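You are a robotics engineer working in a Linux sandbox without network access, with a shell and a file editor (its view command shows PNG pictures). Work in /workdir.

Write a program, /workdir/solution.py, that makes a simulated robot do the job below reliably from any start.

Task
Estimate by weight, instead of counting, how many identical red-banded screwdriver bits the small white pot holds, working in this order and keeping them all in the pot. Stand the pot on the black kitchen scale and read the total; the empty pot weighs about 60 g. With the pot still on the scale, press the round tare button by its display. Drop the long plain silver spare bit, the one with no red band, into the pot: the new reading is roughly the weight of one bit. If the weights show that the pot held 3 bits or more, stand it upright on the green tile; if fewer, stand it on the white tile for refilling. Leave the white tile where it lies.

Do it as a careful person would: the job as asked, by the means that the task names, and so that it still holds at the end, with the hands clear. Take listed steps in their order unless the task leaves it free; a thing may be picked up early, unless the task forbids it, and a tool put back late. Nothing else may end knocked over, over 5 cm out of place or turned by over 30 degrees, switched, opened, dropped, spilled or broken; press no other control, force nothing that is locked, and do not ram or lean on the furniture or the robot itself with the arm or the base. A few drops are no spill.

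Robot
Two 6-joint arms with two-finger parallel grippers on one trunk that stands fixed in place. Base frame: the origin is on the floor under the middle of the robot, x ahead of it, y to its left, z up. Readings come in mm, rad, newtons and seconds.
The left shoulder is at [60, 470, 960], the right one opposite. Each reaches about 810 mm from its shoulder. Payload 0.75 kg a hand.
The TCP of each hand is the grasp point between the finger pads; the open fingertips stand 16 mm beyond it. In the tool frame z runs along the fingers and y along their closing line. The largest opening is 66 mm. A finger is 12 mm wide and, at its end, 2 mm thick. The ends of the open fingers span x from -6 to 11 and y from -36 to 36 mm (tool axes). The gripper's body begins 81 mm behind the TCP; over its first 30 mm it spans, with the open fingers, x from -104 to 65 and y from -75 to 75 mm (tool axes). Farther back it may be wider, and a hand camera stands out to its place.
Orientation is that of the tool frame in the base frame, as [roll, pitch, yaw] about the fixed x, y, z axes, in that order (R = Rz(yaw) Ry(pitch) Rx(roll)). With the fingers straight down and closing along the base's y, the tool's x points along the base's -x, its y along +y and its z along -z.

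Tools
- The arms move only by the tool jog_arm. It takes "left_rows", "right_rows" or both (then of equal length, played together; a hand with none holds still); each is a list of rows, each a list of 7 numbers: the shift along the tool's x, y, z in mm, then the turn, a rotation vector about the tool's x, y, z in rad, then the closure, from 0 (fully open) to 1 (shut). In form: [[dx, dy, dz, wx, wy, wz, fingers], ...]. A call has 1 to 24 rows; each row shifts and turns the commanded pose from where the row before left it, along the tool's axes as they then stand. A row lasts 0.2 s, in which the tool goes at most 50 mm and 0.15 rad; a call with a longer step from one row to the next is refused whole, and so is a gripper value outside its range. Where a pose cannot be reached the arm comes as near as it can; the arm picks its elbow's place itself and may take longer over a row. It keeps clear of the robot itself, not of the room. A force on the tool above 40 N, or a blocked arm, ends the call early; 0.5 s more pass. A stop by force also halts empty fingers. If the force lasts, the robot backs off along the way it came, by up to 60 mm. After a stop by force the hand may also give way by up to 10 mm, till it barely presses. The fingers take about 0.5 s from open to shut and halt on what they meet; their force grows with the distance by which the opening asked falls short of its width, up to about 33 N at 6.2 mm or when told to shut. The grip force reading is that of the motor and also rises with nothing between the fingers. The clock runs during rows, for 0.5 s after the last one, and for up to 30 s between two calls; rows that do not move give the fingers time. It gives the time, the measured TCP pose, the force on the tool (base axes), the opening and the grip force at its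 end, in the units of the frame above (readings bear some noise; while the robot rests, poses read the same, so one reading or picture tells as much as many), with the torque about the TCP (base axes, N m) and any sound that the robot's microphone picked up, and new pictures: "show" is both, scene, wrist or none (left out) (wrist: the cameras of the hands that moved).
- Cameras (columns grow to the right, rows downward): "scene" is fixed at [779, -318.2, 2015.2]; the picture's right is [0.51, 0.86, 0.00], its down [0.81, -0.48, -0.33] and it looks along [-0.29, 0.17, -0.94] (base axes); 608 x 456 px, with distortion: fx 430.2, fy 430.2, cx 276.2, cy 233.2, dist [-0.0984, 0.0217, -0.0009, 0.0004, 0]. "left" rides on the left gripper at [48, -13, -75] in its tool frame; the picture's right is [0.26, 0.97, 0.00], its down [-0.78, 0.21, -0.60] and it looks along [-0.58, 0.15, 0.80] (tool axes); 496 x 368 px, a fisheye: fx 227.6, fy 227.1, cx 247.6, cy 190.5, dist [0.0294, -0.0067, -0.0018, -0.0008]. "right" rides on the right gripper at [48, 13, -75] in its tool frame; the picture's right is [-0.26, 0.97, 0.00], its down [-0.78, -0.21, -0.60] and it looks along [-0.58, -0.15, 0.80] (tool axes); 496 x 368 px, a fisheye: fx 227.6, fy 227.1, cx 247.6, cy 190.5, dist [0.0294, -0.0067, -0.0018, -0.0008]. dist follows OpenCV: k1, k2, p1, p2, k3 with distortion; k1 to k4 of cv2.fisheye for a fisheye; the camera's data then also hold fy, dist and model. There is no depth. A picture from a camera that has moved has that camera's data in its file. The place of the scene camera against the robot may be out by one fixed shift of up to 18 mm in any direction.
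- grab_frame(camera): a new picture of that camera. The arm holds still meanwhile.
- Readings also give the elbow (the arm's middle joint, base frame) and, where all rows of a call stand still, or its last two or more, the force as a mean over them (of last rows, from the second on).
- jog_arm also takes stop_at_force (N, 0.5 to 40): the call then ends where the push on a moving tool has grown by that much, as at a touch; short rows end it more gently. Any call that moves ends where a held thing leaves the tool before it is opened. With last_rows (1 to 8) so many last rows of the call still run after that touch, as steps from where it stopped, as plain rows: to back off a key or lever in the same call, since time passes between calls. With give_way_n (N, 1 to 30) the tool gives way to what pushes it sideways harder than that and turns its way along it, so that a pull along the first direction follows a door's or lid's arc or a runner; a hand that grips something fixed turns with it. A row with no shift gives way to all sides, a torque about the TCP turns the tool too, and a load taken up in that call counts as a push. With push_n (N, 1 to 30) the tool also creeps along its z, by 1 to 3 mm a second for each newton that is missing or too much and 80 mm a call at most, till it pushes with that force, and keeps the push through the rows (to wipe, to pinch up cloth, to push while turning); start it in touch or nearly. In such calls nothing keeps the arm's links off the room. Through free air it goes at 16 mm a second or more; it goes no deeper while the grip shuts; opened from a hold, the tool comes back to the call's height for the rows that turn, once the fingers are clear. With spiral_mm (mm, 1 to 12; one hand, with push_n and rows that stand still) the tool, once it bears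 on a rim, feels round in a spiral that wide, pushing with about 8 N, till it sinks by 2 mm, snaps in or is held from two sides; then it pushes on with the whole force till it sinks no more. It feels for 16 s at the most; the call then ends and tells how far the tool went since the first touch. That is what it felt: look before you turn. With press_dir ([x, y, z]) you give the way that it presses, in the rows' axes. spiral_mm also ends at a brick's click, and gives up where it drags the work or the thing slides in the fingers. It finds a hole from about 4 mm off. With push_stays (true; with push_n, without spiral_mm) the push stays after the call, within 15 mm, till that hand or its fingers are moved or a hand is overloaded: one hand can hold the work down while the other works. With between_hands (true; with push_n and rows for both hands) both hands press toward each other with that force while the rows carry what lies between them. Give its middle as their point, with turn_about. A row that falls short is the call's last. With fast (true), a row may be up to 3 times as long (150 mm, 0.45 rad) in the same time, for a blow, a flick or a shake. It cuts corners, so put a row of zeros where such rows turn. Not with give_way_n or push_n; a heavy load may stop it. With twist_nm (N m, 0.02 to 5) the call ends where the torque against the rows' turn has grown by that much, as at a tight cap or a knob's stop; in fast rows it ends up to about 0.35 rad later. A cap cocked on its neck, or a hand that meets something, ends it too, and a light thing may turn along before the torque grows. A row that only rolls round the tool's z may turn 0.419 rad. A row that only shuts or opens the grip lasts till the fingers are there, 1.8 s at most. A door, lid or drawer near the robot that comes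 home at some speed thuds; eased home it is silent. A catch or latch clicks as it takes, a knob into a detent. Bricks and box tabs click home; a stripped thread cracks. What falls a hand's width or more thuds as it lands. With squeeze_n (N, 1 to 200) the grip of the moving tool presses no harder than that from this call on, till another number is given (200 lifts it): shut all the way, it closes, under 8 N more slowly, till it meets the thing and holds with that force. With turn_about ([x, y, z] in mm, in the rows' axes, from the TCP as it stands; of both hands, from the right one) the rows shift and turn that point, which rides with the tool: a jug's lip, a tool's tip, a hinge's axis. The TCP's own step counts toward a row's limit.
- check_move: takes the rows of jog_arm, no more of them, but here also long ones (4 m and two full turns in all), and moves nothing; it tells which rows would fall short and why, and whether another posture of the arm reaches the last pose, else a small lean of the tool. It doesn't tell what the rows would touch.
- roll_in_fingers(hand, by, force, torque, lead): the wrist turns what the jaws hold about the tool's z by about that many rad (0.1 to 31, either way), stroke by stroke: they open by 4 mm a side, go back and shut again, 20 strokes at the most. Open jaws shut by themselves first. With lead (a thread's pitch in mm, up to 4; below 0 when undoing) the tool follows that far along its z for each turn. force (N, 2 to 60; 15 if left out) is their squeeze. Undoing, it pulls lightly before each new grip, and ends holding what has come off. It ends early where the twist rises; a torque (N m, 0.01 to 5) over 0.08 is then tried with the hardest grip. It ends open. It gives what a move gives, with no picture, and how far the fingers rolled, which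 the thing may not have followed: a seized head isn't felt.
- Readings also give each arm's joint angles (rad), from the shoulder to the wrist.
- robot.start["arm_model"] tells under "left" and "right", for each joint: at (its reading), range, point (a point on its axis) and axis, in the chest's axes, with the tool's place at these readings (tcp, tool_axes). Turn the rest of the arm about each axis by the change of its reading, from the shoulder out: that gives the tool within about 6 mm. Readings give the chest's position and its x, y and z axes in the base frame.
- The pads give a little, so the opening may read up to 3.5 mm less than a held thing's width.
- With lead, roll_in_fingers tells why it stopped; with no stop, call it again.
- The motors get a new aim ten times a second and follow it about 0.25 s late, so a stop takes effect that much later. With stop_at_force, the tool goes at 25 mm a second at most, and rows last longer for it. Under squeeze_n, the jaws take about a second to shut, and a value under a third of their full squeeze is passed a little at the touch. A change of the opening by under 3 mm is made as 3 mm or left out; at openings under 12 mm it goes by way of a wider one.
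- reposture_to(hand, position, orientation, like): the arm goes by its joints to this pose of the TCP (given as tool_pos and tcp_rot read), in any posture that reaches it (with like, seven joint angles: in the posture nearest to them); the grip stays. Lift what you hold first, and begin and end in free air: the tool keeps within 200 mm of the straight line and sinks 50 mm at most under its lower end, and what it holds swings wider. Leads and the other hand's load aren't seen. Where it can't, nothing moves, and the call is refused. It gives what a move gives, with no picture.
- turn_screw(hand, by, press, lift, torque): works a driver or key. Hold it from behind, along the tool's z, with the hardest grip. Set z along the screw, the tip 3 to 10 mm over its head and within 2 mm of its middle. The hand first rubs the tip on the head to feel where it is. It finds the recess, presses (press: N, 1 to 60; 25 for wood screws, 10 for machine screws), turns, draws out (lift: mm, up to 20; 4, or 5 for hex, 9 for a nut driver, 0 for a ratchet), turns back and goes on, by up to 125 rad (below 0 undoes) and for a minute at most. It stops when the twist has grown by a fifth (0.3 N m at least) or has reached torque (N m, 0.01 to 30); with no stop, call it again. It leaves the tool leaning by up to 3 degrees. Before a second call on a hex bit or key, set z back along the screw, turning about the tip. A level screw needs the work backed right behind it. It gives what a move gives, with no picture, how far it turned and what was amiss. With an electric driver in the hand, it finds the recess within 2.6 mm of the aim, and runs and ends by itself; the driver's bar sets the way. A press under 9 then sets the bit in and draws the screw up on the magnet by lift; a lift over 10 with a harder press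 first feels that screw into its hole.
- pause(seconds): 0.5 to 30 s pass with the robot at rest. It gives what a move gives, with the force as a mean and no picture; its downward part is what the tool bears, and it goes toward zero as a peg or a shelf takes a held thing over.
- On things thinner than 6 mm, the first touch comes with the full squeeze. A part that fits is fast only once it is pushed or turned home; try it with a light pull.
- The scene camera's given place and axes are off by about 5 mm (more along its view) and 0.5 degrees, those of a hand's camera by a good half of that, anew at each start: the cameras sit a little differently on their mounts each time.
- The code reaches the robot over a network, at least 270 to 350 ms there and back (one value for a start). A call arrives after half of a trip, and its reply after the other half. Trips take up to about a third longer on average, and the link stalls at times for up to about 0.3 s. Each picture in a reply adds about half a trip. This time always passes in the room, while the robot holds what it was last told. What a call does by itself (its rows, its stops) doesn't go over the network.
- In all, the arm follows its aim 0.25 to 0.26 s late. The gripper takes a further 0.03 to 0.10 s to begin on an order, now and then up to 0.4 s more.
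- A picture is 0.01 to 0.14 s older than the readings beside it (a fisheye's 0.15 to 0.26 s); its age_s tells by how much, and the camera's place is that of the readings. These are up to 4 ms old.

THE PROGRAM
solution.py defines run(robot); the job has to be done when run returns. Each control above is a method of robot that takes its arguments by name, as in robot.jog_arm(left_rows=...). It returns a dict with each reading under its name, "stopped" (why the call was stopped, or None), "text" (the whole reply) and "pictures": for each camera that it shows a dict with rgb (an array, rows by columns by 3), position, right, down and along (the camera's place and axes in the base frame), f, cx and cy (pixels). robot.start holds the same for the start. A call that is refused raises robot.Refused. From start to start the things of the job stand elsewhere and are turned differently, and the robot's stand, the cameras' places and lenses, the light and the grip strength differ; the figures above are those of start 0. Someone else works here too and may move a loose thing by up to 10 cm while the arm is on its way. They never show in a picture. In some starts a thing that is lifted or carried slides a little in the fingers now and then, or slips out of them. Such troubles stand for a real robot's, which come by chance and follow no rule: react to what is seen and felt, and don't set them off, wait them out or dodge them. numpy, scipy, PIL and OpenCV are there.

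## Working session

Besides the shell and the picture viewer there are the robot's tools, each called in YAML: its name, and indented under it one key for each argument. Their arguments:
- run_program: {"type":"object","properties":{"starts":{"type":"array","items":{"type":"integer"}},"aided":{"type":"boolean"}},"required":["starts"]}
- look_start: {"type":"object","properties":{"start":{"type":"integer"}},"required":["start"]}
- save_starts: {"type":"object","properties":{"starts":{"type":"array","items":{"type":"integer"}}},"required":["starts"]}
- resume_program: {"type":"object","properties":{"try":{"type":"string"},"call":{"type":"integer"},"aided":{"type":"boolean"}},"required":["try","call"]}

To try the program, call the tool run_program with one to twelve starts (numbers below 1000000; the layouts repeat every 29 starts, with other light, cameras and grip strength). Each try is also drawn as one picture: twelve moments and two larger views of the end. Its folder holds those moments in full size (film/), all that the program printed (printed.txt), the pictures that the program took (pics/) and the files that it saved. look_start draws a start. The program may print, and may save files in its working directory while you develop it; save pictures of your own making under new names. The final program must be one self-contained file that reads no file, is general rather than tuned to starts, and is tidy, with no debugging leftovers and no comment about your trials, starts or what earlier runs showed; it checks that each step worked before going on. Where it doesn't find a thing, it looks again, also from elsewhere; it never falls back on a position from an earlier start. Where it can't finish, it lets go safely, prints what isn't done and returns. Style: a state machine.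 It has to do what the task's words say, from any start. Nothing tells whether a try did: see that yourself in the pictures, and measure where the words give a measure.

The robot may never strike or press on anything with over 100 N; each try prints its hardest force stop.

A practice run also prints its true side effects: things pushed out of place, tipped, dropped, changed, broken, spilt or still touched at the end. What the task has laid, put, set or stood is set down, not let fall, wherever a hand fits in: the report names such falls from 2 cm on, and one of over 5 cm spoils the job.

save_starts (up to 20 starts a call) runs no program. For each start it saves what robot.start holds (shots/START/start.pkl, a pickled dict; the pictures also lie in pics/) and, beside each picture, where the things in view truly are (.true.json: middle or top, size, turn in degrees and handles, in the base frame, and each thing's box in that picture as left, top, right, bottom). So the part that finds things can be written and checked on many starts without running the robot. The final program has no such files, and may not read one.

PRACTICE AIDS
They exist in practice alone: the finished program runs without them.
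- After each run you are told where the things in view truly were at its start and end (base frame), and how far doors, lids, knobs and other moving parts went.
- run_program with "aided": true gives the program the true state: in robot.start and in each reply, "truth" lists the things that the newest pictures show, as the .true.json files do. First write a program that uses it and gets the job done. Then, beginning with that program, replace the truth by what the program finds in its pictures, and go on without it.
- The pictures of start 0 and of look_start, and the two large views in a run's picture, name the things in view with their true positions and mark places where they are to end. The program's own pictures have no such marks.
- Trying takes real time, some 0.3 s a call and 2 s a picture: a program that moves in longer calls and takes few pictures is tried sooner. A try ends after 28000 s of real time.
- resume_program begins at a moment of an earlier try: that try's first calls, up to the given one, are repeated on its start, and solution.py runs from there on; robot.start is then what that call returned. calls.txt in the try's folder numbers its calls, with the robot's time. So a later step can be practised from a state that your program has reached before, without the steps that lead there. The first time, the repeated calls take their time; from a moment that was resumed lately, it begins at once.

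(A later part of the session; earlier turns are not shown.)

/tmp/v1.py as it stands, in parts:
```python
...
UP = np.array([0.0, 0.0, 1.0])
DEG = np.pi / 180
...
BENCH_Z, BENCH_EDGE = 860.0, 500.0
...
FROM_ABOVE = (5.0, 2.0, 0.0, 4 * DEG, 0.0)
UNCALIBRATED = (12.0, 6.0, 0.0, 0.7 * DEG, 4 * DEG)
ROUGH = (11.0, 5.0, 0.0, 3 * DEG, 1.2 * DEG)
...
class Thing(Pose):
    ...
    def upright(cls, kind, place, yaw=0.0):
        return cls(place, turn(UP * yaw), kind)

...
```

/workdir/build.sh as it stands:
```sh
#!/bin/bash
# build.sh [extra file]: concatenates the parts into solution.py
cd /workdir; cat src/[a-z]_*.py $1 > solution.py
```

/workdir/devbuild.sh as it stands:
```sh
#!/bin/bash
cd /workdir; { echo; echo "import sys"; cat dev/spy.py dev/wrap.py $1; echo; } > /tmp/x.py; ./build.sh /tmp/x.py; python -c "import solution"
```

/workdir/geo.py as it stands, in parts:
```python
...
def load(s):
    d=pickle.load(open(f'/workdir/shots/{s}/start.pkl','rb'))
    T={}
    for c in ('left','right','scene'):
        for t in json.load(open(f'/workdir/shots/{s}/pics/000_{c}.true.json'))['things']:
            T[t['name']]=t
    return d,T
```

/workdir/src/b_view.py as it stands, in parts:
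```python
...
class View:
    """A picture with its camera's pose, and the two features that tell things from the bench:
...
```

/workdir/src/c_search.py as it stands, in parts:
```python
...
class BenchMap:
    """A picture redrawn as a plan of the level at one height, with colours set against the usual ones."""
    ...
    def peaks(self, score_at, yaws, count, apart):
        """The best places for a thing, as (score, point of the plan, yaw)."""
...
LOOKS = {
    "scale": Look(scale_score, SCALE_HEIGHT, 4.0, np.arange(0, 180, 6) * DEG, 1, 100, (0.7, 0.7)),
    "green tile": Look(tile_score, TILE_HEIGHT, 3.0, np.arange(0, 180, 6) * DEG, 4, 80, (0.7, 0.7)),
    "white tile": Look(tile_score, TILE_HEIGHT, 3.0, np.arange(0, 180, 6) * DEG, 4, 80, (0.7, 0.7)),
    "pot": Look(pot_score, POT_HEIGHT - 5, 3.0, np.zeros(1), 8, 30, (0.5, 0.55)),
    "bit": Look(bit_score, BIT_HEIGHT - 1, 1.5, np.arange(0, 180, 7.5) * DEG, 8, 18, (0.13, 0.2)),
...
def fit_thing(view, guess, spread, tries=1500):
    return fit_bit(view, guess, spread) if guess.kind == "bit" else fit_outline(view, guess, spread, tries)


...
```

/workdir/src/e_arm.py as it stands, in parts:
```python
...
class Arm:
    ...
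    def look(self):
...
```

```bash
cd /workdir && cat src/g_job.py
```

```text
# ---------------------------------------------------------------------------------------------
# The job

class State(Enum):
    STAND_ON_SCALE = "stand the pot on the scale"
    READ_TOTAL = "read the total weight"
    TARE = "tare the scale"
    ADD_SPARE_BIT = "drop the spare bit into the pot"
    READ_ONE_BIT = "read the weight of one bit"
    STAND_ON_TILE = "stand the pot on its tile"
    DONE = "done"


class Job:
    """Each state does one step, checks it and names the next state. After a setback the hands let
    go and draw back, what was lost is looked for anew, and the step is tried again."""

    ATTEMPTS = 7

    def __init__(self, robot):
        self.robot = robot
        self.arms = Arm(robot, "right"), Arm(robot, "left")
        self.things, self.last_seen = {}, {}
        self.finds, self.doubted = {}, []       # each thing as a search found it; finds that were denied
        self.scene_error = None         # how far the scene camera's places are off from the hands'
        self.total = self.one_bit = None
        self.bit_in_pot = self.bit_may_be_in_pot = False
        self.state, self.setbacks = State.STAND_ON_SCALE, Counter()

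    def run(self):
        steps = {State.STAND_ON_SCALE: self.stand_on_scale, State.READ_TOTAL: self.read_total,
                 State.TARE: self.tare, State.ADD_SPARE_BIT: self.add_spare_bit,
                 State.READ_ONE_BIT: self.read_one_bit, State.STAND_ON_TILE: self.stand_on_tile}
        while self.state is not State.DONE and self.setbacks[self.state] < self.ATTEMPTS:
            try:
                if self.state is not State.STAND_ON_TILE and not self.pot_on_pan():
                    self.state = State.STAND_ON_SCALE
                self.state = steps[self.state]()
            except (Setback, self.robot.Refused) as trouble:
                print(f"Setback while trying to {self.state.value}: {trouble}.")
                self.setbacks[self.state] += 1
                self.draw_back()
        self.draw_back()
        if self.state is State.DONE:
            print("Done.")
        else:
            left = list(State)[list(State).index(self.state):-1]
            print(f"Not done: {'; '.join(state.value for state in left)}.")

    # The states

    def stand_on_scale(self):
        if not self.pot_on_pan():
            self.take_over(self.nearest_arm(self.find("pot").place))
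            self.move_pot("scale", self.weighing_point())
            if not self.pot_on_pan():
                raise Setback("the pot is not on the pan")
        if self.total is None:
            return State.READ_TOTAL
        return State.READ_ONE_BIT if self.bit_in_pot else State.TARE

    def read_total(self):
        grams = self.read_scale()
        if grams < 0.7 * EMPTY_POT_GRAMS:
            self.forget("pot")
            raise Setback(f"the scale shows only {grams} g")
        self.total = grams
        print(f"The pot with its bits weighs {grams} g.")
        return State.TARE

    def tare(self):
        self.press_button()
        grams = self.read_scale()
        if grams > 1:
            raise Setback(f"the scale still shows {grams} g")
        return State.ADD_SPARE_BIT

    def add_spare_bit(self):
        if not (self.bit_may_be_in_pot and self.bit_fell_into_pot()):
            self.bit_may_be_in_pot = False
            arm, grip = self.grip_bit(self.arms)
            if not reaches_into(arm, self.things["pot"]):
                self.pass_bit(arm, grip)
                arm, grip = self.grip_bit([self.other(arm)])
            self.drop_bit(arm, grip)
        self.bit_in_pot = True
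        return State.READ_ONE_BIT

    def read_one_bit(self):
        grams = self.read_scale()
        if grams < 2:
            self.bit_in_pot, self.state = False, State.ADD_SPARE_BIT
            raise Setback("the scale shows no bit in the pot")
        if grams > 0.7 * EMPTY_POT_GRAMS:
            self.forget("pot")
            raise Setback(f"{grams} g cannot be the weight of one bit")
        self.one_bit = grams
        print(f"One bit weighs {grams} g, so the pot held about {self.bits_held()} bits.")
        return State.STAND_ON_TILE

    def stand_on_tile(self):
        tile = "green tile" if self.bits_held() >= ENOUGH_BITS else "white tile"
        self.move_pot(tile, TILE_HEIGHT * UP)
        along, across, _ = np.abs(self.things[tile].to_own(self.things["pot"].place))
        if along > 25 or across > 9:
            raise Setback(f"the pot is not in the middle of the {tile}")
        print(f"The pot stands on the {tile}.")
        return State.DONE

    def bits_held(self):
        return round((self.total - EMPTY_POT_GRAMS) / self.one_bit)

    def pot_on_pan(self):
        offset = self.find("scale").to_own(self.find("pot").place) - PAN_MIDDLE
        return (np.abs(offset[:2]) < np.array(PAN_SIZE) / 2 - POT_FOOT + 4).all()

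    # The arms

    def nearest_arm(self, place, arms=None):
        return min(arms or self.arms, key=lambda arm: level_distance(arm.shoulder, place))

    def other(self, arm):
        return self.arms[arm is self.arms[0]]

    def take_over(self, arm):
        """Give the bench to one arm. At its first turn it learns from the scale how its hand is misread."""
        self.other(arm).park()
        if not arm.calibrated:
            scale = self.find("scale")
            self.look_at(arm, scale.to_base([0.0, 10.0, SCALE_HEIGHT]), 150.0)
            fit = self.refit(arm, "scale", UNCALIBRATED)
            arm.learn_orientation(fit.camera_turn)
            if self.scene_error is None:
                self.scene_error = (scale.place - fit.thing.place) * [1, 1, 0]
                for thing in self.things.values():
                    thing.place = thing.place - self.scene_error * (thing.kind != "scale")

    def draw_back(self):
        for arm in self.arms:
            try:
                arm.park()
            except (Setback, self.robot.Refused) as trouble:
                print(f"Setback while drawing back: {trouble}.")

    # Finding things

    def forget(self, kind):
        if kind in self.things:
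            self.last_seen[kind] = self.things.pop(kind).place[:2]

    def doubt(self, kind):
        """Forget a thing that a closer look denied; the two tiles may have been mixed up."""
        self.doubted.append(self.finds[kind])
        for lost in TILES if kind in TILES else [kind]:
            self.forget(lost)

    def scene_view(self):
        for arm in self.arms:
            arm.park()
        view = View(self.robot.grab_frame(camera="scene")["pictures"]["scene"])
        if self.scene_error is not None:
            view.eye = view.pivot = view.eye - self.scene_error
        return view

    def survey(self):
        """Look with the scene camera for all things whose place is not known."""
        view = self.scene_view()
        for kind in LOOKS:
            if kind not in self.things and not (kind == "bit" and self.bit_in_pot):
                self.search_in(view, kind)

    def search_in(self, view, kind):
        if "pot" in self.things:
            view.hide(pot_solid(self.things["pot"]))
        thing = search(view, kind, self.things, self.doubted)
        if thing:
            self.things[kind] = self.finds[kind] = thing

    def find(self, kind):
        """Where a thing is. If the scene camera misses it, the hands' cameras sweep the bench."""
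        if kind == "pot" and kind not in self.things and kind in self.last_seen:
            self.search_round(self.last_seen[kind], kind)       # glare on the pan can hide it from above
        if kind not in self.things:
            self.survey()
        stations = [(560, -330), (580, -520), (640, -180), (580, 30), (600, 220), (600, 400), (700, -400)]
        if kind == "green tile":
            stations.reverse()
        for station in [self.last_seen[kind]] + stations if kind in self.last_seen else stations:
            if kind not in self.things:
                self.search_round(station, kind)
        if kind not in self.things:
            self.doubted.clear()
            raise Setback(f"the {kind} is nowhere to be seen")
        return self.things[kind]

    def search_round(self, place, kind):
        point = np.r_[place, BENCH_Z]
        arm = self.nearest_arm(point)
        if kind == "scale":
            self.draw_back()
        else:
            self.take_over(arm)
        self.look_at(arm, point, 190.0)
        self.search_in(arm.look(), kind)

    def look_at(self, arm, point, distance):
        """Point the hand's camera at a place, from another side after each setback."""
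        swing = (0, 18, -18)[self.setbacks[self.state] % 3] * DEG
        arm.opening = FULL_OPENING
        arm.travel(cheapest(looking_poses(arm, point, distance, swing, self.things.get("pot")), "look there"))

    def fit_near(self, view, kind, spread):
        if kind != "pot" and "pot" in self.things:
            view.hide(pot_solid(self.things["pot"]))
        return fit_thing(view, self.things[kind], spread)

    def refit(self, arm, kind, spread):
        """Find a thing's exact place in the hand's camera."""
        view = arm.look()
        fit = self.fit_near(view, kind, spread)
        if kind == "pot" and fit.support < 0.8:
            leaning = self.fit_near(view, kind, LEANING)
            fit = leaning if leaning.support > fit.support + 0.12 else fit
        if not believable(view, fit) or fit.in_sight < 0.2:
            self.doubt(kind)
            raise Setback(f"the {kind} is not where it was expected")
        self.things[kind] = fit.thing
        return fit

    def refresh(self, arm, kinds):
        """Bring the places of those of these things up to date that the hand's camera sees well."""
        for kind in kinds:
            fit = self.fit_near(arm.look(), kind, NEAR)
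            if fit.in_sight > 0.2 and fit.support > 0.7:
                self.things[kind] = fit.thing

    # The scale

    def weighing_point(self):
        """The point of the pan from which the arms best manage all that follows."""
        scale, pot, spots = self.things["scale"], self.things["pot"], free_spots(self.things)
        bit_arm = self.nearest_arm(self.things.get("bit", pot).place)
        tiles = [self.things[kind].place for kind in TILES if kind in self.things]

        def cost(spot):
            return (route(self.arms, pot.place, spot, spots)[0] + strain(bit_arm, spot)
                    + sum(route(self.arms, spot, tile, spots)[0] for tile in tiles)
                    + 0.3 * (level_distance(spot, scale.to_base(PAN_MIDDLE)) / 30) ** 2)

        return scale.to_own(min(pan_spots(scale), key=cost))

    def read_scale(self):
        """Read the display from one side after another till two readings agree."""
        readings = []
        display = self.find("scale").to_base(DISPLAY_MIDDLE)
        for arm in sorted(self.arms, key=lambda arm: level_distance(arm.shoulder, display)):
            for swing, distance in ((0, 70), (22, 80), (-22, 80), (0, 115), (35, 110), (-35, 110)):
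                poses = list(looking_poses(arm, display, distance, swing * DEG, self.things.get("pot")))
                if not poses:
                    continue
                self.take_over(arm)
                arm.opening = FULL_OPENING
                arm.travel(cheapest(poses, "see the display"))
                view = arm.look()
                fit = self.fit_near(view, "scale", ROUGH)
                if fit.support < 0.4:
                    self.forget("scale")
                    raise Setback("the scale is not where it was expected")
                grams = read_display(view, fit)
                if grams is not None:
                    if any(abs(grams - earlier) <= 1 for earlier in readings):
                        return grams
                    readings.append(grams)
        self.forget("pot")
        raise Setback("the display cannot be read")

    def press_button(self):
        button, pot, options = self.things["scale"].to_base(BUTTON_TOP), self.things["pot"], []
        for arm, tilt, swing in product(self.arms, TILTS, np.array([0, 15, -15]) * DEG):
            pose = pointing(tool_axes(arm.bearing(button) + swing, tilt), button)
            cost = effort(arm, pose.shifted(20 * UP)) + 4 * abs(swing) + 4 * arm.parked
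            if cost < np.inf and clears(pot, pose, 0.0, 10.0) and clears(pot, pose.back(60), FULL_OPENING):
                options.append((cost, (arm, pose)))
        arm, pose = cheapest(options, "press the tare button")
        self.take_over(arm)
        arm.opening = FULL_OPENING
        arm.travel(pose.back(60))
        pose = pointing(pose.axes, self.refit(arm, "scale", NEAR).thing.to_base(BUTTON_TOP))
        arm.set_opening(0.0)
        arm.move(pose.shifted(22 * UP))
        arm.reach(pose.shifted(9 * UP), (2.0, 2.0, 5.0))
        touched = arm.lower_to_touch(pose)
        arm.move(pose.shifted(20 * UP), pose.back(60))
        if not touched:
            raise Setback("the fingers did not meet the button")

    # The bit

    def grip_bit(self, arms):
        """Take the bit with one of these arms. Returns that arm and its grip."""
        arm = self.nearest_arm(self.find("bit").place, arms)
        self.take_over(arm)
        self.look_at(arm, self.things["bit"].place, 90.0)
        self.refit(arm, "bit", ROUGH)
        self.refresh(arm, [kind for kind, thing in self.things.items()
                           if kind != "bit" and thing.distance(self.things["bit"].place) < 60])
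        arm, grip = best_bit_grip(arms, self.things)
        self.take_over(arm)
        arm.travel(grip.pose(self.things["bit"]).back(75))
        self.refit(arm, "bit", ROUGH)
        arm.move(grip.pose(self.things["bit"]).back(35))
        pose = grip.pose(self.refit(arm, "bit", NEAR).thing)
        arm.set_opening(grip.opening)
        arm.reach(pose.shifted(10 * UP), (2.0, 2.0, 6.0))
        if arm.lower_to_touch(pose):
            # A finger that bears on the bench drags the hand as it closes, so most of the way is unloaded.
            arm.opening = grip.release
            arm.press(0.0)
            arm.press(6.0)
            arm.set_opening(0.0, BIT_SQUEEZE)
        if arm.opening or not (2.0 < arm.width < 11.0 or abs(arm.width - BIT_SIZE[0]) < 6.0):
            self.doubt("bit")
            raise Setback("the fingers missed the bit")
        self.forget("bit")
        return arm, grip

    @staticmethod
    def lay_bit(arm, grip, pose):
        arm.move(pose.shifted(28 * UP))
        arm.reach(pose.shifted(10 * UP), (3.0, 3.0, 6.0))
        arm.lower_to_touch(pose)
        arm.press(-2.0)
        arm.set_opening(grip.release)
        arm.move(arm.pose.back(30))

    def pass_bit(self, arm, grip):
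        """Lay the held bit down within the other arm's reach."""
        pose, bit = cheapest(relay_poses(arm, self.other(arm), grip, self.things), "pass the bit on")
        arm.move(arm.pose.shifted(28 * UP))
        self.lay_bit(arm, grip, pose)
        self.things["bit"] = bit

    def drop_bit(self, arm, grip):
        origin, pot = arm.pose, self.things["pot"]

        def over_pot():
            pose = cheapest(drop_poses(arm, self.things["pot"], grip), "reach into the pot")
            rise = self.things["pot"].place[2] + POT_HEIGHT + 10 - pose.to_base(grip.ends)[:, 2].min()
            return pose, pose.shifted(rise * UP)

        try:
            _, above = over_pot()
            start = origin.shifted(28 * UP)
            beside = min(arm.path(start, above, 10.0), key=lambda at: abs(level_distance(at.place, above.place) - 80))
            arm.move(start, beside.shifted(UP * (above.place - beside.place)[2]), above)
            self.refit(arm, "pot", ROUGH)
            inside, above = over_pot()
            arm.reach(above, (3.0, 3.0, 6.0))
            arm.move(inside)
            if arm.width < 2.0:
                raise Setback("the bit slipped out of the fingers")
        except Setback:
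            fingertips = arm.pose.to_base(FINGERTIP)
            self.bit_may_be_in_pot, self.last_seen["bit"] = pot.distance(fingertips) < 25, fingertips[:2]
            if arm.width >= 2.0:
                arm.travel(origin.shifted(60 * UP))
                self.lay_bit(arm, grip, origin)
            raise
        arm.set_opening(grip.release)
        arm.move(above)

    def bit_fell_into_pot(self):
        """A bit that was lost is in the pot if the scale bears it and it does not lie on the pan."""
        if self.read_scale() < 2:
            return False
        scale, pot = self.things["scale"], self.things["pot"]
        arm = self.nearest_arm(self.last_seen["bit"])
        for swing in (None, 25 * DEG, -25 * DEG):
            if swing is None:
                view = self.scene_view()
            else:
                self.take_over(arm)
                arm.travel(cheapest(looking_poses(arm, pot.place, 130.0, swing, pot), "see the pan"))
                view = arm.look()
            self.search_in(view, "bit")
            if "bit" in self.things and scale.distance(self.things["bit"].place) < 0:
                return False
            self.things.pop("bit", None)
        return True

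    # The pot

    def move_pot(self, kind, point):
        """Stand the pot on a point of the scale or of a tile. If no one arm reaches both places,
        the first leaves it on a free spot for the second."""
        self.find("scale")
        goal = self.find(kind).to_base(point)
        _, arm, spot = route(self.arms, self.find("pot").place, goal, free_spots(self.things))
        if spot is not None:
            self.carry_pot(arm, "scale", self.things["scale"].to_own(spot))
            arm = self.other(arm)
        self.carry_pot(arm, kind, point)

    def carry_pot(self, arm, kind, point):
        """Take the pot to a point given in the frame of the scale or of a tile."""
        self.take_over(arm)
        if kind in TILES:
            goal = self.things[kind].to_base(point)
            arm.opening = FULL_OPENING
            arm.travel(wall_grip(arm, goal, carrying_tilt(arm, self.things["pot"], goal)).back(100))
            self.refit(arm, kind, ROUGH)
        self.grip_pot(arm, self.things[kind].to_base(point))
        origin, width = self.things["pot"].place, arm.width
        hold = Pose(arm.pose.to_own(origin), arm.pose.axes.T @ self.things["pot"].axes)
        try:
            hold = self.bring_pot(arm, hold, origin)
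            if hold.to_own(FINGERTIP)[2] > POT_HEIGHT - POT_GRIP_DEPTH / 2 or arm.width < 0.55 * width:
                raise Setback("the pot is sliding out of the fingers")
            hold = self.bring_pot(arm, hold, self.things[kind].to_base(point))
            fit = self.fit_near(arm.look(), kind, ROUGH if kind in TILES else NEAR)
            if fit.in_sight > 0.2 and fit.support < 0.4:
                self.forget(kind)
                raise Setback(f"the {kind} has been moved")
            if fit.in_sight > 0.2 and fit.support > 0.8:
                self.things[kind] = fit.thing
            self.set_pot_down(arm, hold, self.things[kind].to_base(point))
        except Setback:
            if arm.opening == 0 and arm.width > 1.0:
                arm.move(self.holding_pose(arm, hold, np.r_[origin[:2], CARRY_HEIGHT]))
                self.set_pot_down(arm, hold, origin)
            self.forget("pot")
            raise
        arm.move(arm.pose.back(50))
        arm.opening = FULL_OPENING
        arm.move(arm.pose.back(45))
        if self.refit(arm, "pot", NEAR).thing.slant > 8 * DEG:
            raise Setback("the pot does not stand upright")
        self.refresh(arm, [kind])

    def grip_pot(self, arm, goal):
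        def grip():
            pot = self.things["pot"]
            return wall_grip(arm, pot.place, carrying_tilt(arm, pot, goal), pot.axes[:, 2])

        arm.opening = FULL_OPENING
        arm.travel(grip().back(90))
        self.refit(arm, "pot", ROUGH)
        arm.opening = POT_OPENING
        arm.move(grip().back(48))
        self.refit(arm, "pot", NEAR)
        arm.reach(grip(), (3.0, 3.0, 3.0))
        fit = self.fit_near(arm.look(), "pot", NEAR)
        if fit.support < 0.35:
            self.forget("pot")
            raise Setback("the pot is not between the fingers")
        self.things["pot"] = fit.thing
        arm.set_opening(0.0)
        if not 1.0 < arm.width < 14.0:
            raise Setback("the fingers missed the pot's wall")

    @staticmethod
    def holding_pose(arm, hold, place):
        """The hand's pose that has the held pot upright, or as nearly so as can be, at this place."""
        axes = turn(UP * (arm.bearing(place) - arm.bearing(arm.pose.to_base(hold.place)))) @ arm.pose.axes
        righting = np.cross(axes @ hold.axes[:, 2], UP)
        poses = ((share, pointing(turn(share * righting) @ axes, place, hold.place)) for share in np.linspace(0, 1, 6))
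        return cheapest(((effort(arm, pose) + ((1 - share) * np.linalg.norm(righting) / (1.5 * DEG)) ** 2, pose)
                         for share, pose in poses), "bring the pot there")

    def bring_pot(self, arm, hold, place):
        """Bring the held pot over a place. Returns its pose in the tool frame as it is seen there."""
        arm.reach(self.holding_pose(arm, hold, np.r_[place[:2], CARRY_HEIGHT]), (9.0, 9.0, 6.0))
        if arm.width < 1.0:
            raise Setback("the pot slipped out of the fingers")
        self.things["pot"] = Thing(arm.pose.to_base(hold.place), arm.pose.axes @ hold.axes, "pot")
        fit = self.fit_near(arm.look(), "pot", IN_HAND)
        if fit.support < 0.45:
            return hold
        seen_from = Pose(arm.pose.place, turn(fit.camera_turn) @ arm.pose.axes)
        return Pose(seen_from.to_own(fit.thing.place), seen_from.axes.T @ fit.thing.axes)

    def set_pot_down(self, arm, hold, place):
        pose = self.holding_pose(arm, hold, place)
        arm.reach(pose.shifted(9 * UP), (3.0, 3.0, 6.0))
        if arm.width < 1.0:
            raise Setback("the pot slipped out of the fingers")
        if not arm.lower_to_touch(pose):
            raise Setback("the pot did not meet its support")
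        arm.press(0.0)
        self.things["pot"] = Thing.upright("pot", arm.pose.to_base(hold.place))
        arm.set_opening(POT_OPENING)


def run(robot):
    Job(robot).run()
```

View /workdir/runs/032_start16255/film.png

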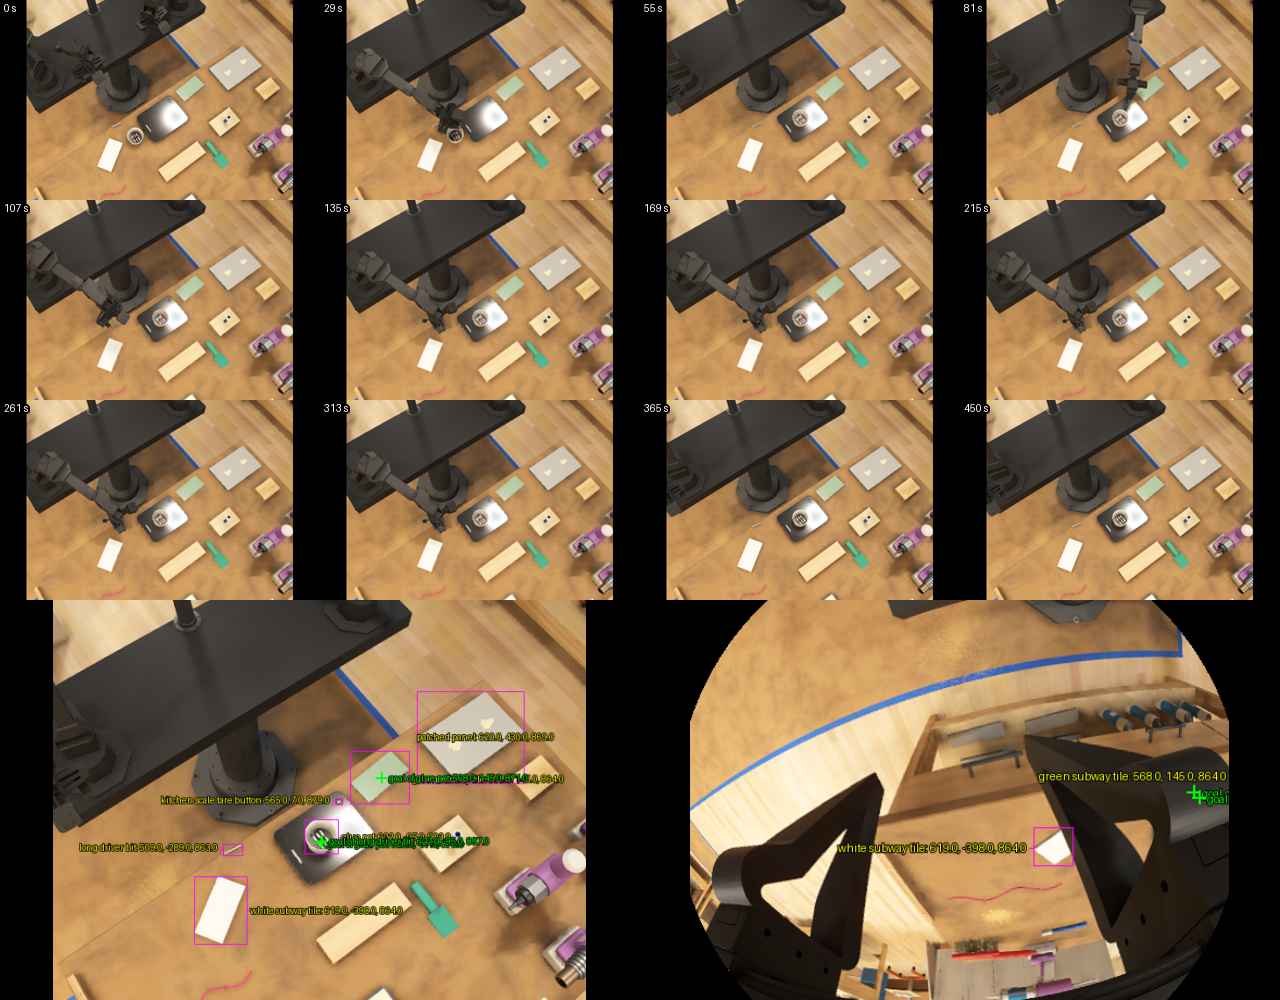

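```bash
cd /workdir && cat dev/spy.py dev/wrap.py; cat ed.py; cat lib.py | head -80; ls; ls runs/032_start19303/pics; head -c 1500 runs/032_start19303/calls.txt
```

```text
import pickle
np.set_printoptions(precision=1,suppress=True,linewidth=200)
N={'pot':'glue pot','scale':'kitchen scale','green tile':'green subway tile','white tile':'white subway tile','bit':'long driver bit'}
LOG=[]; TR={}
class Spy:
    def __init__(s,r): s.r=r; s.start=r.start; s.Refused=r.Refused; s.n=-1; s.note(r.start)
    def note(s,r):
        for t in r.get('truth',[]): TR[t['name']]=t
        s.last=r; s.n+=1; s.clock=r['clock'] if 'clock' in r else s.clock; return r
    def __getattr__(s,n): return lambda **k: s.note(getattr(s.r,n)(**k))
def true(k):
    if N[k] not in TR: return None
    t=TR[N[k]]; return Thing.upright(k,np.r_[t['centre'][:2],t['foot_top_z'][0]],(t['yaw']-(180 if k=='scale' else 0))*DEG)
def plain(x):
    if isinstance(x,View): return ('View',dict(lens=x.lens,eye=x.eye,axes=x.axes,pivot=x.pivot,hidden=x.hidden>0))
    if isinstance(x,(Thing,Pose,Fit)): return (type(x).__name__,{k:plain(v) for k,v in vars(x).items()})
    return x
def keep(**k): LOG.append({a:plain(b) for a,b in k.items()})
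import sys,builtins
_run=run
def run(robot):
    robot=Spy(robot); MV=[]; DET=open('detail.txt','w')
    def dp(*a): builtins.print(*a,file=DET)
    def both(*a): dp('[%.0f]'%robot.clock,*a); builtins.print('[%.0f]'%robot.clock,*a)
    globals()['print']=both
    of=Arm.follow
    def follow(s,path):
        r=of(s,path); qc=s.inverse(s.aim,s.joints)
        MV.append(dict(h=s.name,q=s.joints,des=path[-1],qc=qc,fall=s.falling.copy(),run=r[1],extra=s.extra_lag.copy(),F=robot.last[s.name+'_contact_force'],caller=sys._getframe(1).f_code.co_name))
        g=s.forward(path[-1])[0].place
        dp('      #%d'%robot.n,s.name[0],sys._getframe(1).f_code.co_name,g,'err',s.read.place-g,'el %.2f'%s.joints[2],'tilt %.0f'%(np.arccos(-s.pose.axes[2,2])/DEG),'F %.0f'%np.linalg.norm(robot.last[s.name+'_contact_force']),'w',s.width)
        return r
    Arm.follow=follow
    op=Arm.play
    def play(s,c,**k):
        r=op(s,c,**k)
        if r: both('STOP',s.name,r,'el %.2f'%s.joints[2],'w',s.width,robot.last[s.name+'_contact_force'])
        snd=[l for l in robot.last['text'].split('\n') if 'sound' in l or 'hear' in l or 'short' in l]
        if snd: (dp if snd==['heard: click'] else both)('NOTE',snd)
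        return r
    Arm.play=play
    oft=Job.fit_near
    def ft(s,view,kind,spread):
        f=oft(s,view,kind,spread); g=s.things[kind]; t=true(kind); c=sys._getframe(1); name=c.f_code.co_name
        if name=='refit': name=c.f_back.f_code.co_name
        keep(view=view,guess=g,fit=f,true=t,kind=kind,spread=spread,tag=name,tilt=TR.get(N[kind],{}).get('tilt'))
        dp('  FIT',len(LOG)-1,name,kind,'sup %.2f %.2f'%(f.support,f.in_sight),'step',f.thing.place-g.place,'cam',f.camera_turn/DEG,*(['slant %.0f'%(f.thing.slant/DEG)] if f.thing.slant>.02 else []),*(('true',f.thing.place-t.place,'tilt',TR[N[kind]].get('tilt')) if t else ()))
        return f
    Job.fit_near=ft
    ord_=read_display
    def rd(view,fit):
        ink,px=display_ink(view,fit)
        if ink is not None: dp('  OCR %.2f %.2f %d'%max(match_number(ink,c,b*px) for c in(1,2,3) for b in(.5,.9,1.3)))
        else: dp('  OCR hidden')
        return ord_(view,fit)
    globals()['read_display']=rd
    osi=Job.search_in
    def si(s,view,kind):
        osi(s,view,kind); t=true(kind); dp('  SEARCH',len(LOG),'hand' if view.from_hand else 'scene',kind,s.things[kind].place if kind in s.things else None,t.place if t else '')
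        if kind in('bit','pot'): keep(view=view,kind=kind,tag='search',true=t,found=s.things.get(kind))
    Job.search_in=si
    if 'HOOK' in globals(): HOOK(robot)
    try: _run(robot)
    finally: pickle.dump(LOG,open('log.pkl','wb')); pickle.dump(MV,open('mv.pkl','wb')); DET.close()
def edit(p,*pairs):
    s=open('/workdir/'+p).read()
    for a,b in pairs:
        assert s.count(a)==1,(p,a,s.count(a))
        s=s.replace(a,b)
    open('/workdir/'+p,'w').write(s)
import glob
exec(''.join(open(f).read() for f in sorted(glob.glob('/workdir/src/[a-z]_*.py'))))
np.set_printoptions(precision=1,suppress=True,linewidth=200)
import pickle
def unplain(x):
    if isinstance(x,tuple) and len(x)==2 and isinstance(x[0],str) and isinstance(x[1],dict):
        if x[0]=='View':
            d=x[1]; v=View(d['lens']); v.eye,v.axes,v.pivot,v.hidden=d['eye'],d['axes'],d['pivot'],d['hidden'].astype(np.float32); return v
        if x[0]=='Thing' and 'yaw' in x[1]: return Thing.upright(**x[1])
        return globals()[x[0]](**{k:unplain(v) for k,v in x[1].items()})
    return x
def loadlog(d): return [{k:unplain(v) for k,v in e.items()} for e in pickle.load(open(f'/workdir/runs/{d}/log.pkl','rb'))]
__pycache__
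an1.py
an2.py
an3.py
an4.py
an5.py
an6.py
an7.py
an8.py
build.sh
cal.pkl
cal.py
cal2.py
dev
devbuild.sh
ed.py
fing.py
fing2.py
fuzz.py
geo.py
glyph.pkl
gs.pkl
kin.py
lib.py
mock.py
mont.py
ocr1.py
ocr2.py
ocr3.py
pics
runs
shots
show.py
solution.py
src
start0
t1.py
t10.py
t11.py
t12.py
t13.py
t14.py
t15.py
t16.py
t17.py
t2.py
t3.py
t4.py
t5.py
t6.py
t7.py
t8.py
t9.py
t_bit.py
t_bit2.py
t_bit3.py
t_edge.py
t_green.py
t_grip.py
t_ocr.py
t_pot.py
t_scale.py
t_scene.py
tab.py
000_left.json
000_left.png
000_right.json
000_right.png
000_scene.json
000_scene.png
003_scene.json
003_scene.png
006_right.json
006_right.png
010_scene.json
010_scene.png
013_right.json
013_right.png
017_scene.json
017_scene.png
020_right.json
020_right.png
025_right.json
025_right.png
031_right.json
031_right.png
036_right.json
036_right.png
042_left.json
042_left.png
047_left.json
047_left.png
053_left.json
053_left.png
058_right.json
058_right.png
062_scene.json
062_scene.png
064_right.json
064_right.png
068_scene.json
068_scene.png
070_right.json
070_right.png
074_scene.json
074_scene.png
076_right.json
076_right.png
081_right.json
081_right.png
086_right.json
086_right.png
091_right.json
091_right.png
096_left.json
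096_left.png
101_left.json
101_left.png
106_left.json
106_left.png
111_right.json
111_right.png
114_scene.json
114_scene.png
116_right.json
116_right.png
1 1.7 s reposture_to
2 4.2 s reposture_to
3 4.5 s grab_frame
4 17.7 s jog_arm
5 18.0 s grab_frame
6 19.8 s jog_arm
7 24.0 s jog_arm
8 24.3 s grab_frame
9 29.9 s jog_arm
10 30.2 s grab_frame
11 31.9 s jog_arm
12 36.2 s jog_arm
13 36.5 s grab_frame
14 42.8 s jog_arm
15 43.1 s grab_frame
16 45.5 s jog_arm
17 50.0 s jog_arm
18 53.4 s jog_arm
19 53.7 s grab_frame
20 56.3 s jog_arm
21 59.5 s jog_arm
22 62.7 s jog_arm
23 63.1 s grab_frame
24 65.2 s jog_arm
25 68.1 s jog_arm
26 72.1 s jog_arm
27 72.4 s grab_frame
28 75.2 s jog_arm
29 79.0 s jog_arm
30 83.5 s jog_arm
31 83.8 s grab_frame
32 86.2 s jog_arm
33 90.5 s jog_arm
34 94.4 s jog_arm
35 94.7 s grab_frame
36 97.1 s jog_arm
37 100.8 s jog_arm
38 104.2 s jog_arm
39 104.5 s grab_frame
40 106.8 s jog_arm
41 109.8 s jog_arm
42 113.5 s jog_arm
43 113.8 s grab_frame
44 116.0 s jog_arm
45 119.4 s jog_arm
46 119.7 s grab_frame
47 125.5 s jog_arm
48 125.8 s grab_frame
49 127.7 s jog_arm
50 131.9 s jog_arm
51 132.2 s grab_frame
52 137.8 s jog_arm
53 138.1 s grab_frame
54 140.0 s jog_arm
55 144.2 s jog_arm
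56 144.6 s grab_frame
57 150.7 s jog_arm
58 151.0 s grab_frame
59 153.6 s jog_arm
60 157.9 s jog_arm
61 161.4 s jog_arm
62 161.7 s grab_frame
63 164.3 s jog_arm
64 167.5 s jog_arm
65 170.8 s jog_arm
66 171.1 s grab_frame
67 173.2 s jog_arm
68 176.0 s jog_arm
69 180.0 s jog_arm
70 180.3 s grab_frame
71 183.2 s jog_arm
72 187.0 s jog_arm
73 191.5 s jog_arm
74 191.8 s grab_frame
75 194.3 s jog_arm
76 198.5 s jog_arm
77 202.4 s jog_arm
78 202
```

```bash
cd /workdir && cat mont.py; cat show.py; cat t_scene.py; cat runs/032_start19303/pics/006_right.json; ls runs/032_start16255/pics | grep png | tr '\n' ' '
```

```text
import sys
from PIL import Image, ImageDraw
def mont(files,out,cols=3,scale=1):
    ims=[Image.open(f).convert('RGB') for f in files]
    w=max(i.width for i in ims);h=max(i.height for i in ims)
    w=int(w*scale);h=int(h*scale)
    rows=(len(ims)+cols-1)//cols
    M=Image.new('RGB',(w*cols,h*rows))
    for k,(im,f) in enumerate(zip(ims,files)):
        im=im.resize((int(im.width*scale),int(im.height*scale)),Image.BICUBIC)
        ImageDraw.Draw(im).text((4,4),f.split('/')[-1],fill=(255,255,0))
        M.paste(im,((k%cols)*w,(k//cols)*h))
    M.save(out)
if __name__=='__main__':
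    mont(sys.argv[4:],sys.argv[1],int(sys.argv[2]),float(sys.argv[3]))
from lib import *
from PIL import Image,ImageDraw
import sys
def overlay(e,sc=2):
    v=e['view']; f=e['fit']; im=Image.fromarray((v.rgb*(1-.4*v.hidden[...,None])).astype(np.uint8)).resize((int(v.rgb.shape[1]*sc),int(v.rgb.shape[0]*sc)),Image.BICUBIC); d=ImageDraw.Draw(im)
    pts=outline(f.thing,v.eye)[0] if e['kind']!='bit' else np.array([[x,y,5.4] for x in(-25,0,25) for y in(-5,5)])
    for x,y in (f.project(v,pts)+.5)*sc: d.ellipse([x-1,y-1,x+1,y+1],fill=(0,255,0))
    d.text((4,4),'%s %s %.2f %.2f'%(e['tag'],e['kind'],f.support,f.in_sight),fill=(255,255,0))
    return np.array(im)
if __name__=='__main__':
    L=loadlog(sys.argv[1]); sc=float(sys.argv[2]); cols=int(sys.argv[3]); ims=[overlay(L[int(i)],sc) for i in sys.argv[4:]]
    while len(ims)%cols: ims.append(ims[0]*0)
    Image.fromarray(np.vstack([np.hstack(ims[i:i+cols]) for i in range(0,len(ims),cols)])).save('/tmp/a.png')
from lib import *
import sys,time
from geo import load
N={'pot':'glue pot','scale':'kitchen scale','green tile':'green subway tile','white tile':'white subway tile','bit':'long driver bit'}
for s in range(int(sys.argv[1]),int(sys.argv[2])):
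    S,T=load(s); v=View(S['pictures']['scene']); t0=time.time(); T={**load(s%29)[1],**T}
    if 'kitchen scale' not in T: T['kitchen scale']=dict(centre=np.array(T['kitchen scale pan']['top'])+[0,18,0])
    th={}; o=[]; off=0
    for k in LOOKS:
        t=search(v,k,th,[])
        if t is None: o.append(k+' NONE'); continue
        th[k]=t
        if k=='pot': v.hide(pot_solid(t))
        d=(t.place-T[N[k]]['centre'])[:2]
        if k=='scale': off=d; o.append('scale %s z%.0f yaw %.1f'%(d,t.place[2]-860,(t.yaw/DEG+180)%360-180))
        else: o.append('%s %.0f%s'%(k[:3],np.linalg.norm(d-off),' BAD' if np.linalg.norm(d-off)>20 else ''))
    print(s,' | '.join(o),'%.1fs'%(time.time()-t0))
{"position": [490.4, -130.4, 1052.8], "right": [-0.4069, 0.9043, 0.1293], "down": [0.4073, 0.0529, 0.9117], "along": [0.8177, 0.4237, -0.3898], "f": 227.6, "cx": 247.6, "cy": 190.5, "fy": 227.1, "dist": [0.0294, -0.0067, -0.0018, -0.0008], "model": "fisheye", "age_s": 0.235}000_left.png 000_right.png 000_scene.png 003_scene.png 006_right.png 008_right.png 011_right.png 013_right.png 017_right.png 019_right.png 020_right.png 033_right.png 034_right.png 040_left.png 042_left.png 045_left.png 047_left.png 064_right.png 067_right.png 070_right.png 072_right.png 075_right.png 092_scene.png 095_right.png 097_right.png 100_right.png 115_scene.png 117_right.png 120_right.png 122_right.png 137_scene.png 139_right.png 142_right.png 144_right.png 159_scene.png 161_right.png 163_right.png 165_right.png 180_scene.png 182_right.png 184_right.png 186_right.png 201_scene.png 203_right.png 205_right.png 208_right.png 210_right.png 215_left.png 217_left.png 219_left.png 224_right.png 
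```

```bash
cd /workdir && P=runs/032_start19303/pics; python mont.py /tmp/a.png 3 1 $P/003_scene.png $P/006_right.png $P/013_right.png $P/036_right.png $P/042_left.png $P/064_right.png
P=runs/032_start16255/pics; python mont.py /tmp/b.png 3 1 $P/070_right.png $P/072_right.png $P/075_right.png $P/095_right.png $P/097_right.png $P/100_right.png
```

```text
(no output)
```

View /tmp/a.png

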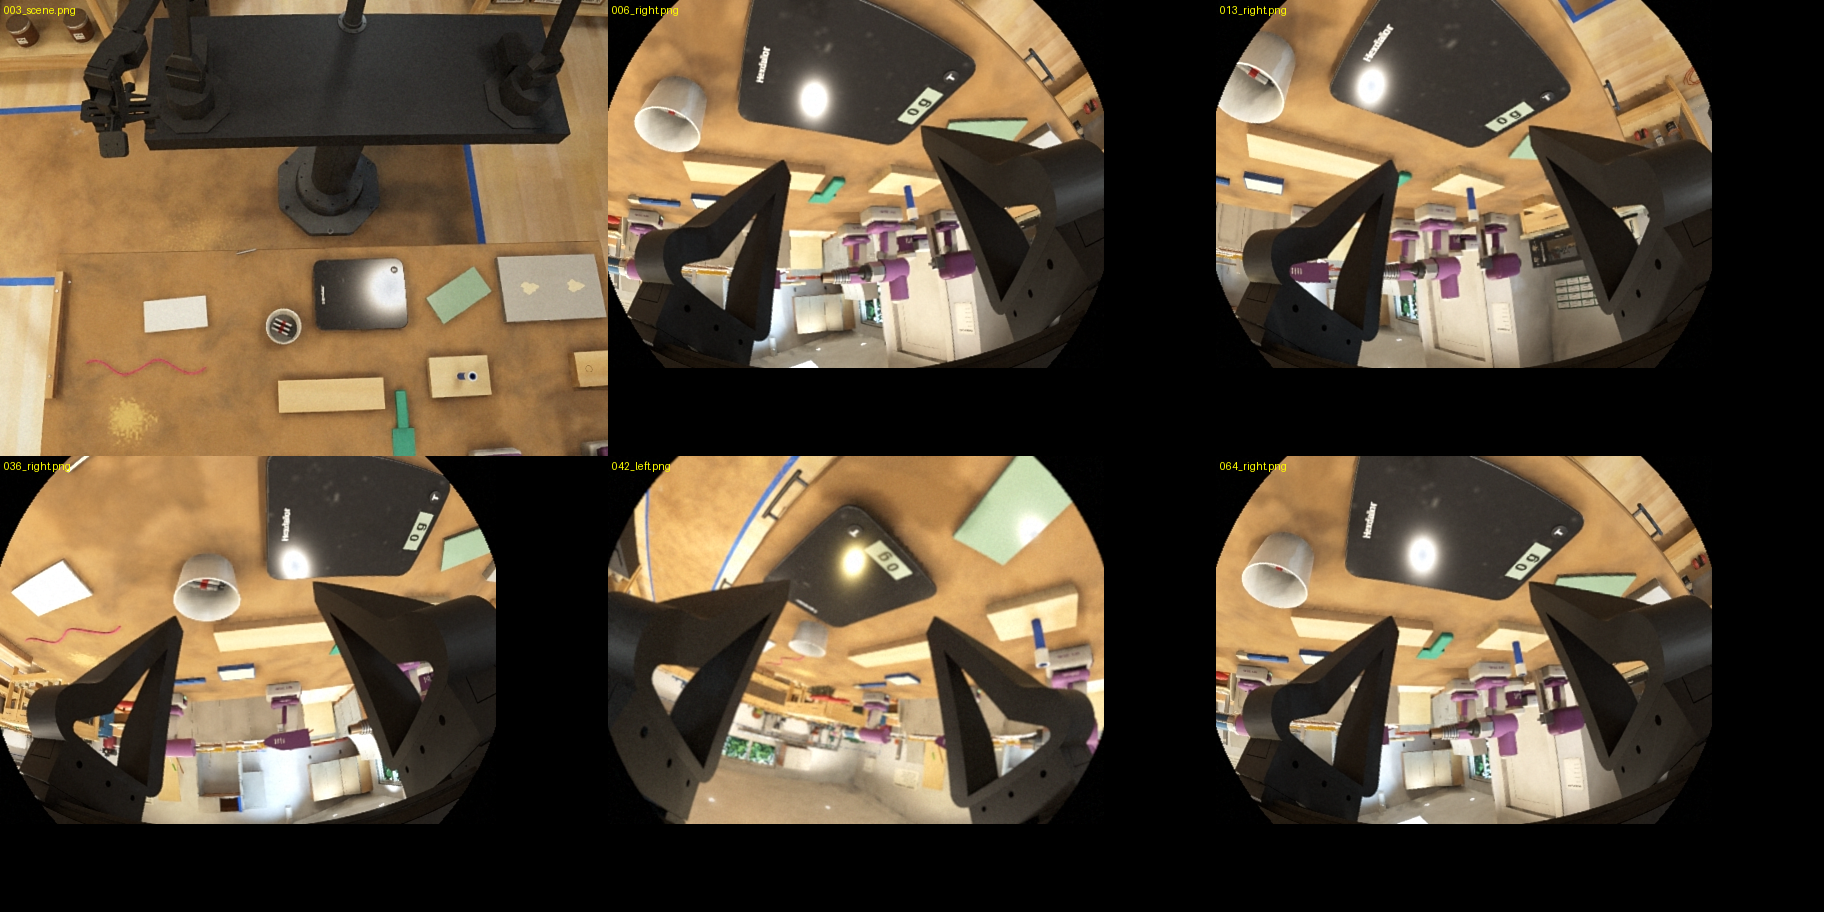

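View /tmp/b.png

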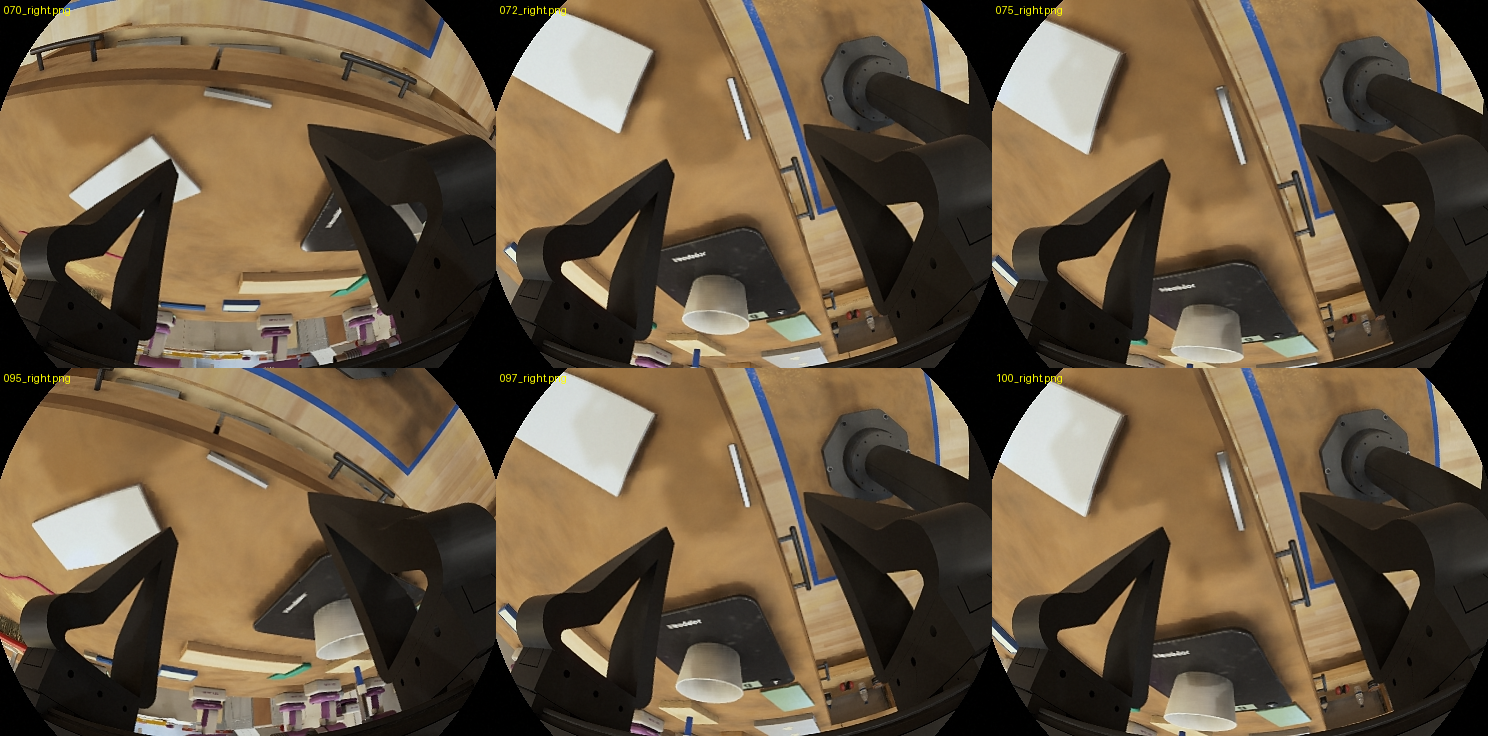

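```bash
cd /workdir && cat > pic.py <<'E'
from lib import *
import json
from PIL import Image
def pic(path):
    d=json.load(open(path+'.json')); d['rgb']=np.array(Image.open(path+'.png').convert('RGB')); d.setdefault('model','pinhole'); return d
E
cat > t18.py <<'E'
from pic import *
P='runs/032_start19303/pics/'
for n in ('003_scene','010_scene','017_scene','062_scene'):
    v=View(pic(P+n)); look=LOOKS['scale']; plan=BenchMap(v,BENCH_Z+look.level,look.step)
    for score,point,yaw in plan.peaks(look.score,look.yaws,1,100):
        for h in (0,np.pi):
            f=fit_thing(v,Thing.upright('scale',point-look.level*UP,yaw+h),FROM_ABOVE,400)
            print(n,'%.2f'%score,f.thing.place,'%.0f'%(f.thing.yaw/DEG),'%.2f %.2f'%(f.support,f.in_sight))
for n in ('006_right','013_right','036_right','042_left','064_right'):
    v=View(pic(P+n)); look=LOOKS['scale']; plan=BenchMap(v,BENCH_Z+look.level,look.step)
    for score,point,yaw in plan.peaks(look.score,look.yaws,1,100):
        for h in (0,np.pi):
          for sp in (ROUGH,UNCALIBRATED):
            f=fit_thing(v,Thing.upright('scale',point-look.level*UP,yaw+h),sp,1000)
            print(n,'%.2f'%score,point,'%.0f'%(yaw/DEG),f.thing.place,'%.0f'%(f.thing.yaw/DEG),'%.2f %.2f'%(f.support,f.in_sight))
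E
python t18.py; sed -n 58,80p runs/032_start16255/calls.txt; ./devbuild.sh
```

```text
003_scene 0.89 [613.7 -42.  861.1] -0 0.70 1.00
003_scene 0.89 [613.8 -42.  861.1] 180 0.73 1.00
010_scene 0.89 [613.7 -42.  861.1] -0 0.70 1.00
010_scene 0.89 [613.8 -42.  861. ] 180 0.73 1.00
017_scene 0.89 [613.5 -42.1 861. ] 0 0.69 1.00
017_scene 0.89 [613.6 -42.  860.9] 180 0.71 1.00
062_scene 0.89 [613.7 -42.  861.1] -0 0.70 1.00
062_scene 0.89 [613.7 -41.9 861.1] 180 0.72 1.00
006_right 0.39 [578. 580. 878.] 0 [579.  579.4 859.6] 0 0.12 0.92
006_right 0.39 [578. 580. 878.] 0 [580.2 575.9 857.6] 0 0.38 1.00
006_right 0.39 [578. 580. 878.] 0 [579.  576.8 856.5] 178 0.21 1.00
006_right 0.39 [578. 580. 878.] 0 [585.7 578.6 858.8] -180 0.30 1.00
013_right 0.32 [594. 312. 878.] 30 [595.3 311.9 859.8] 27 0.22 1.00
013_right 0.32 [594. 312. 878.] 30 [603.  316.7 859.2] 30 0.25 1.00
013_right 0.32 [594. 312. 878.] 30 [595.9 310.2 859.6] -153 0.24 1.00
013_right 0.32 [594. 312. 878.] 30 [602.9 306.7 857.9] -150 0.35 1.00
036_right 0.83 [618. -52. 878.] 0 [625.9 -50.5 857.6] -1 0.98 0.78
036_right 0.83 [618. -52. 878.] 0 [624.6 -48.6 857.9] -0 1.00 0.78
036_right 0.83 [618. -52. 878.] 0 [619.9 -49.2 858.8] 178 0.63 0.75
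036_right 0.83 [618. -52. 878.] 0 [622.7 -48.2 857.8] 180 0.63 0.77
042_left 0.51 [618. -28. 878.] 0 [621.2 -50.7 858.6] 0 0.90 1.00
042_left 0.51 [618. -28. 878.] 0 [619.7 -51.7 857.4] 0 0.91 1.00
042_left 0.51 [618. -28. 878.] 0 [621.2 -49.2 858. ] -180 0.73 1.00
042_left 0.51 [618. -28. 878.] 0 [619.1 -51.1 855.1] -180 0.75 1.00
064_right 0.40 [578. 580. 878.] 174 [573.8 576.6 857.3] 174 0.11 0.80
064_right 0.40 [578. 580. 878.] 174 [583.1 579.1 859. ] 174 0.29 1.00
064_right 0.40 [578. 580. 878.] 174 [571.3 570.2 853.3] -5 0.29 0.79
064_right 0.40 [578. 580. 878.] 174 [579.7 583.1 859.8] -6 0.29 1.00
58 115.6 s jog_arm
59 115.9 s grab_frame
60 118.4 s jog_arm
61 120.0 s jog_arm
62 121.4 s jog_arm
63 122.8 s jog_arm
64 124.3 s jog_arm
65 125.7 s jog_arm
66 127.1 s jog_arm
67 128.6 s jog_arm
68 134.8 s jog_arm
69 136.5 s jog_arm
70 139.1 s jog_arm
71 143.2 s jog_arm
72 143.5 s grab_frame
73 152.0 s jog_arm
74 152.3 s grab_frame
75 157.2 s jog_arm
76 157.5 s grab_frame
77 160.3 s jog_arm
78 160.6 s grab_frame
79 163.2 s jog_arm
80 164.8 s jog_arm
```

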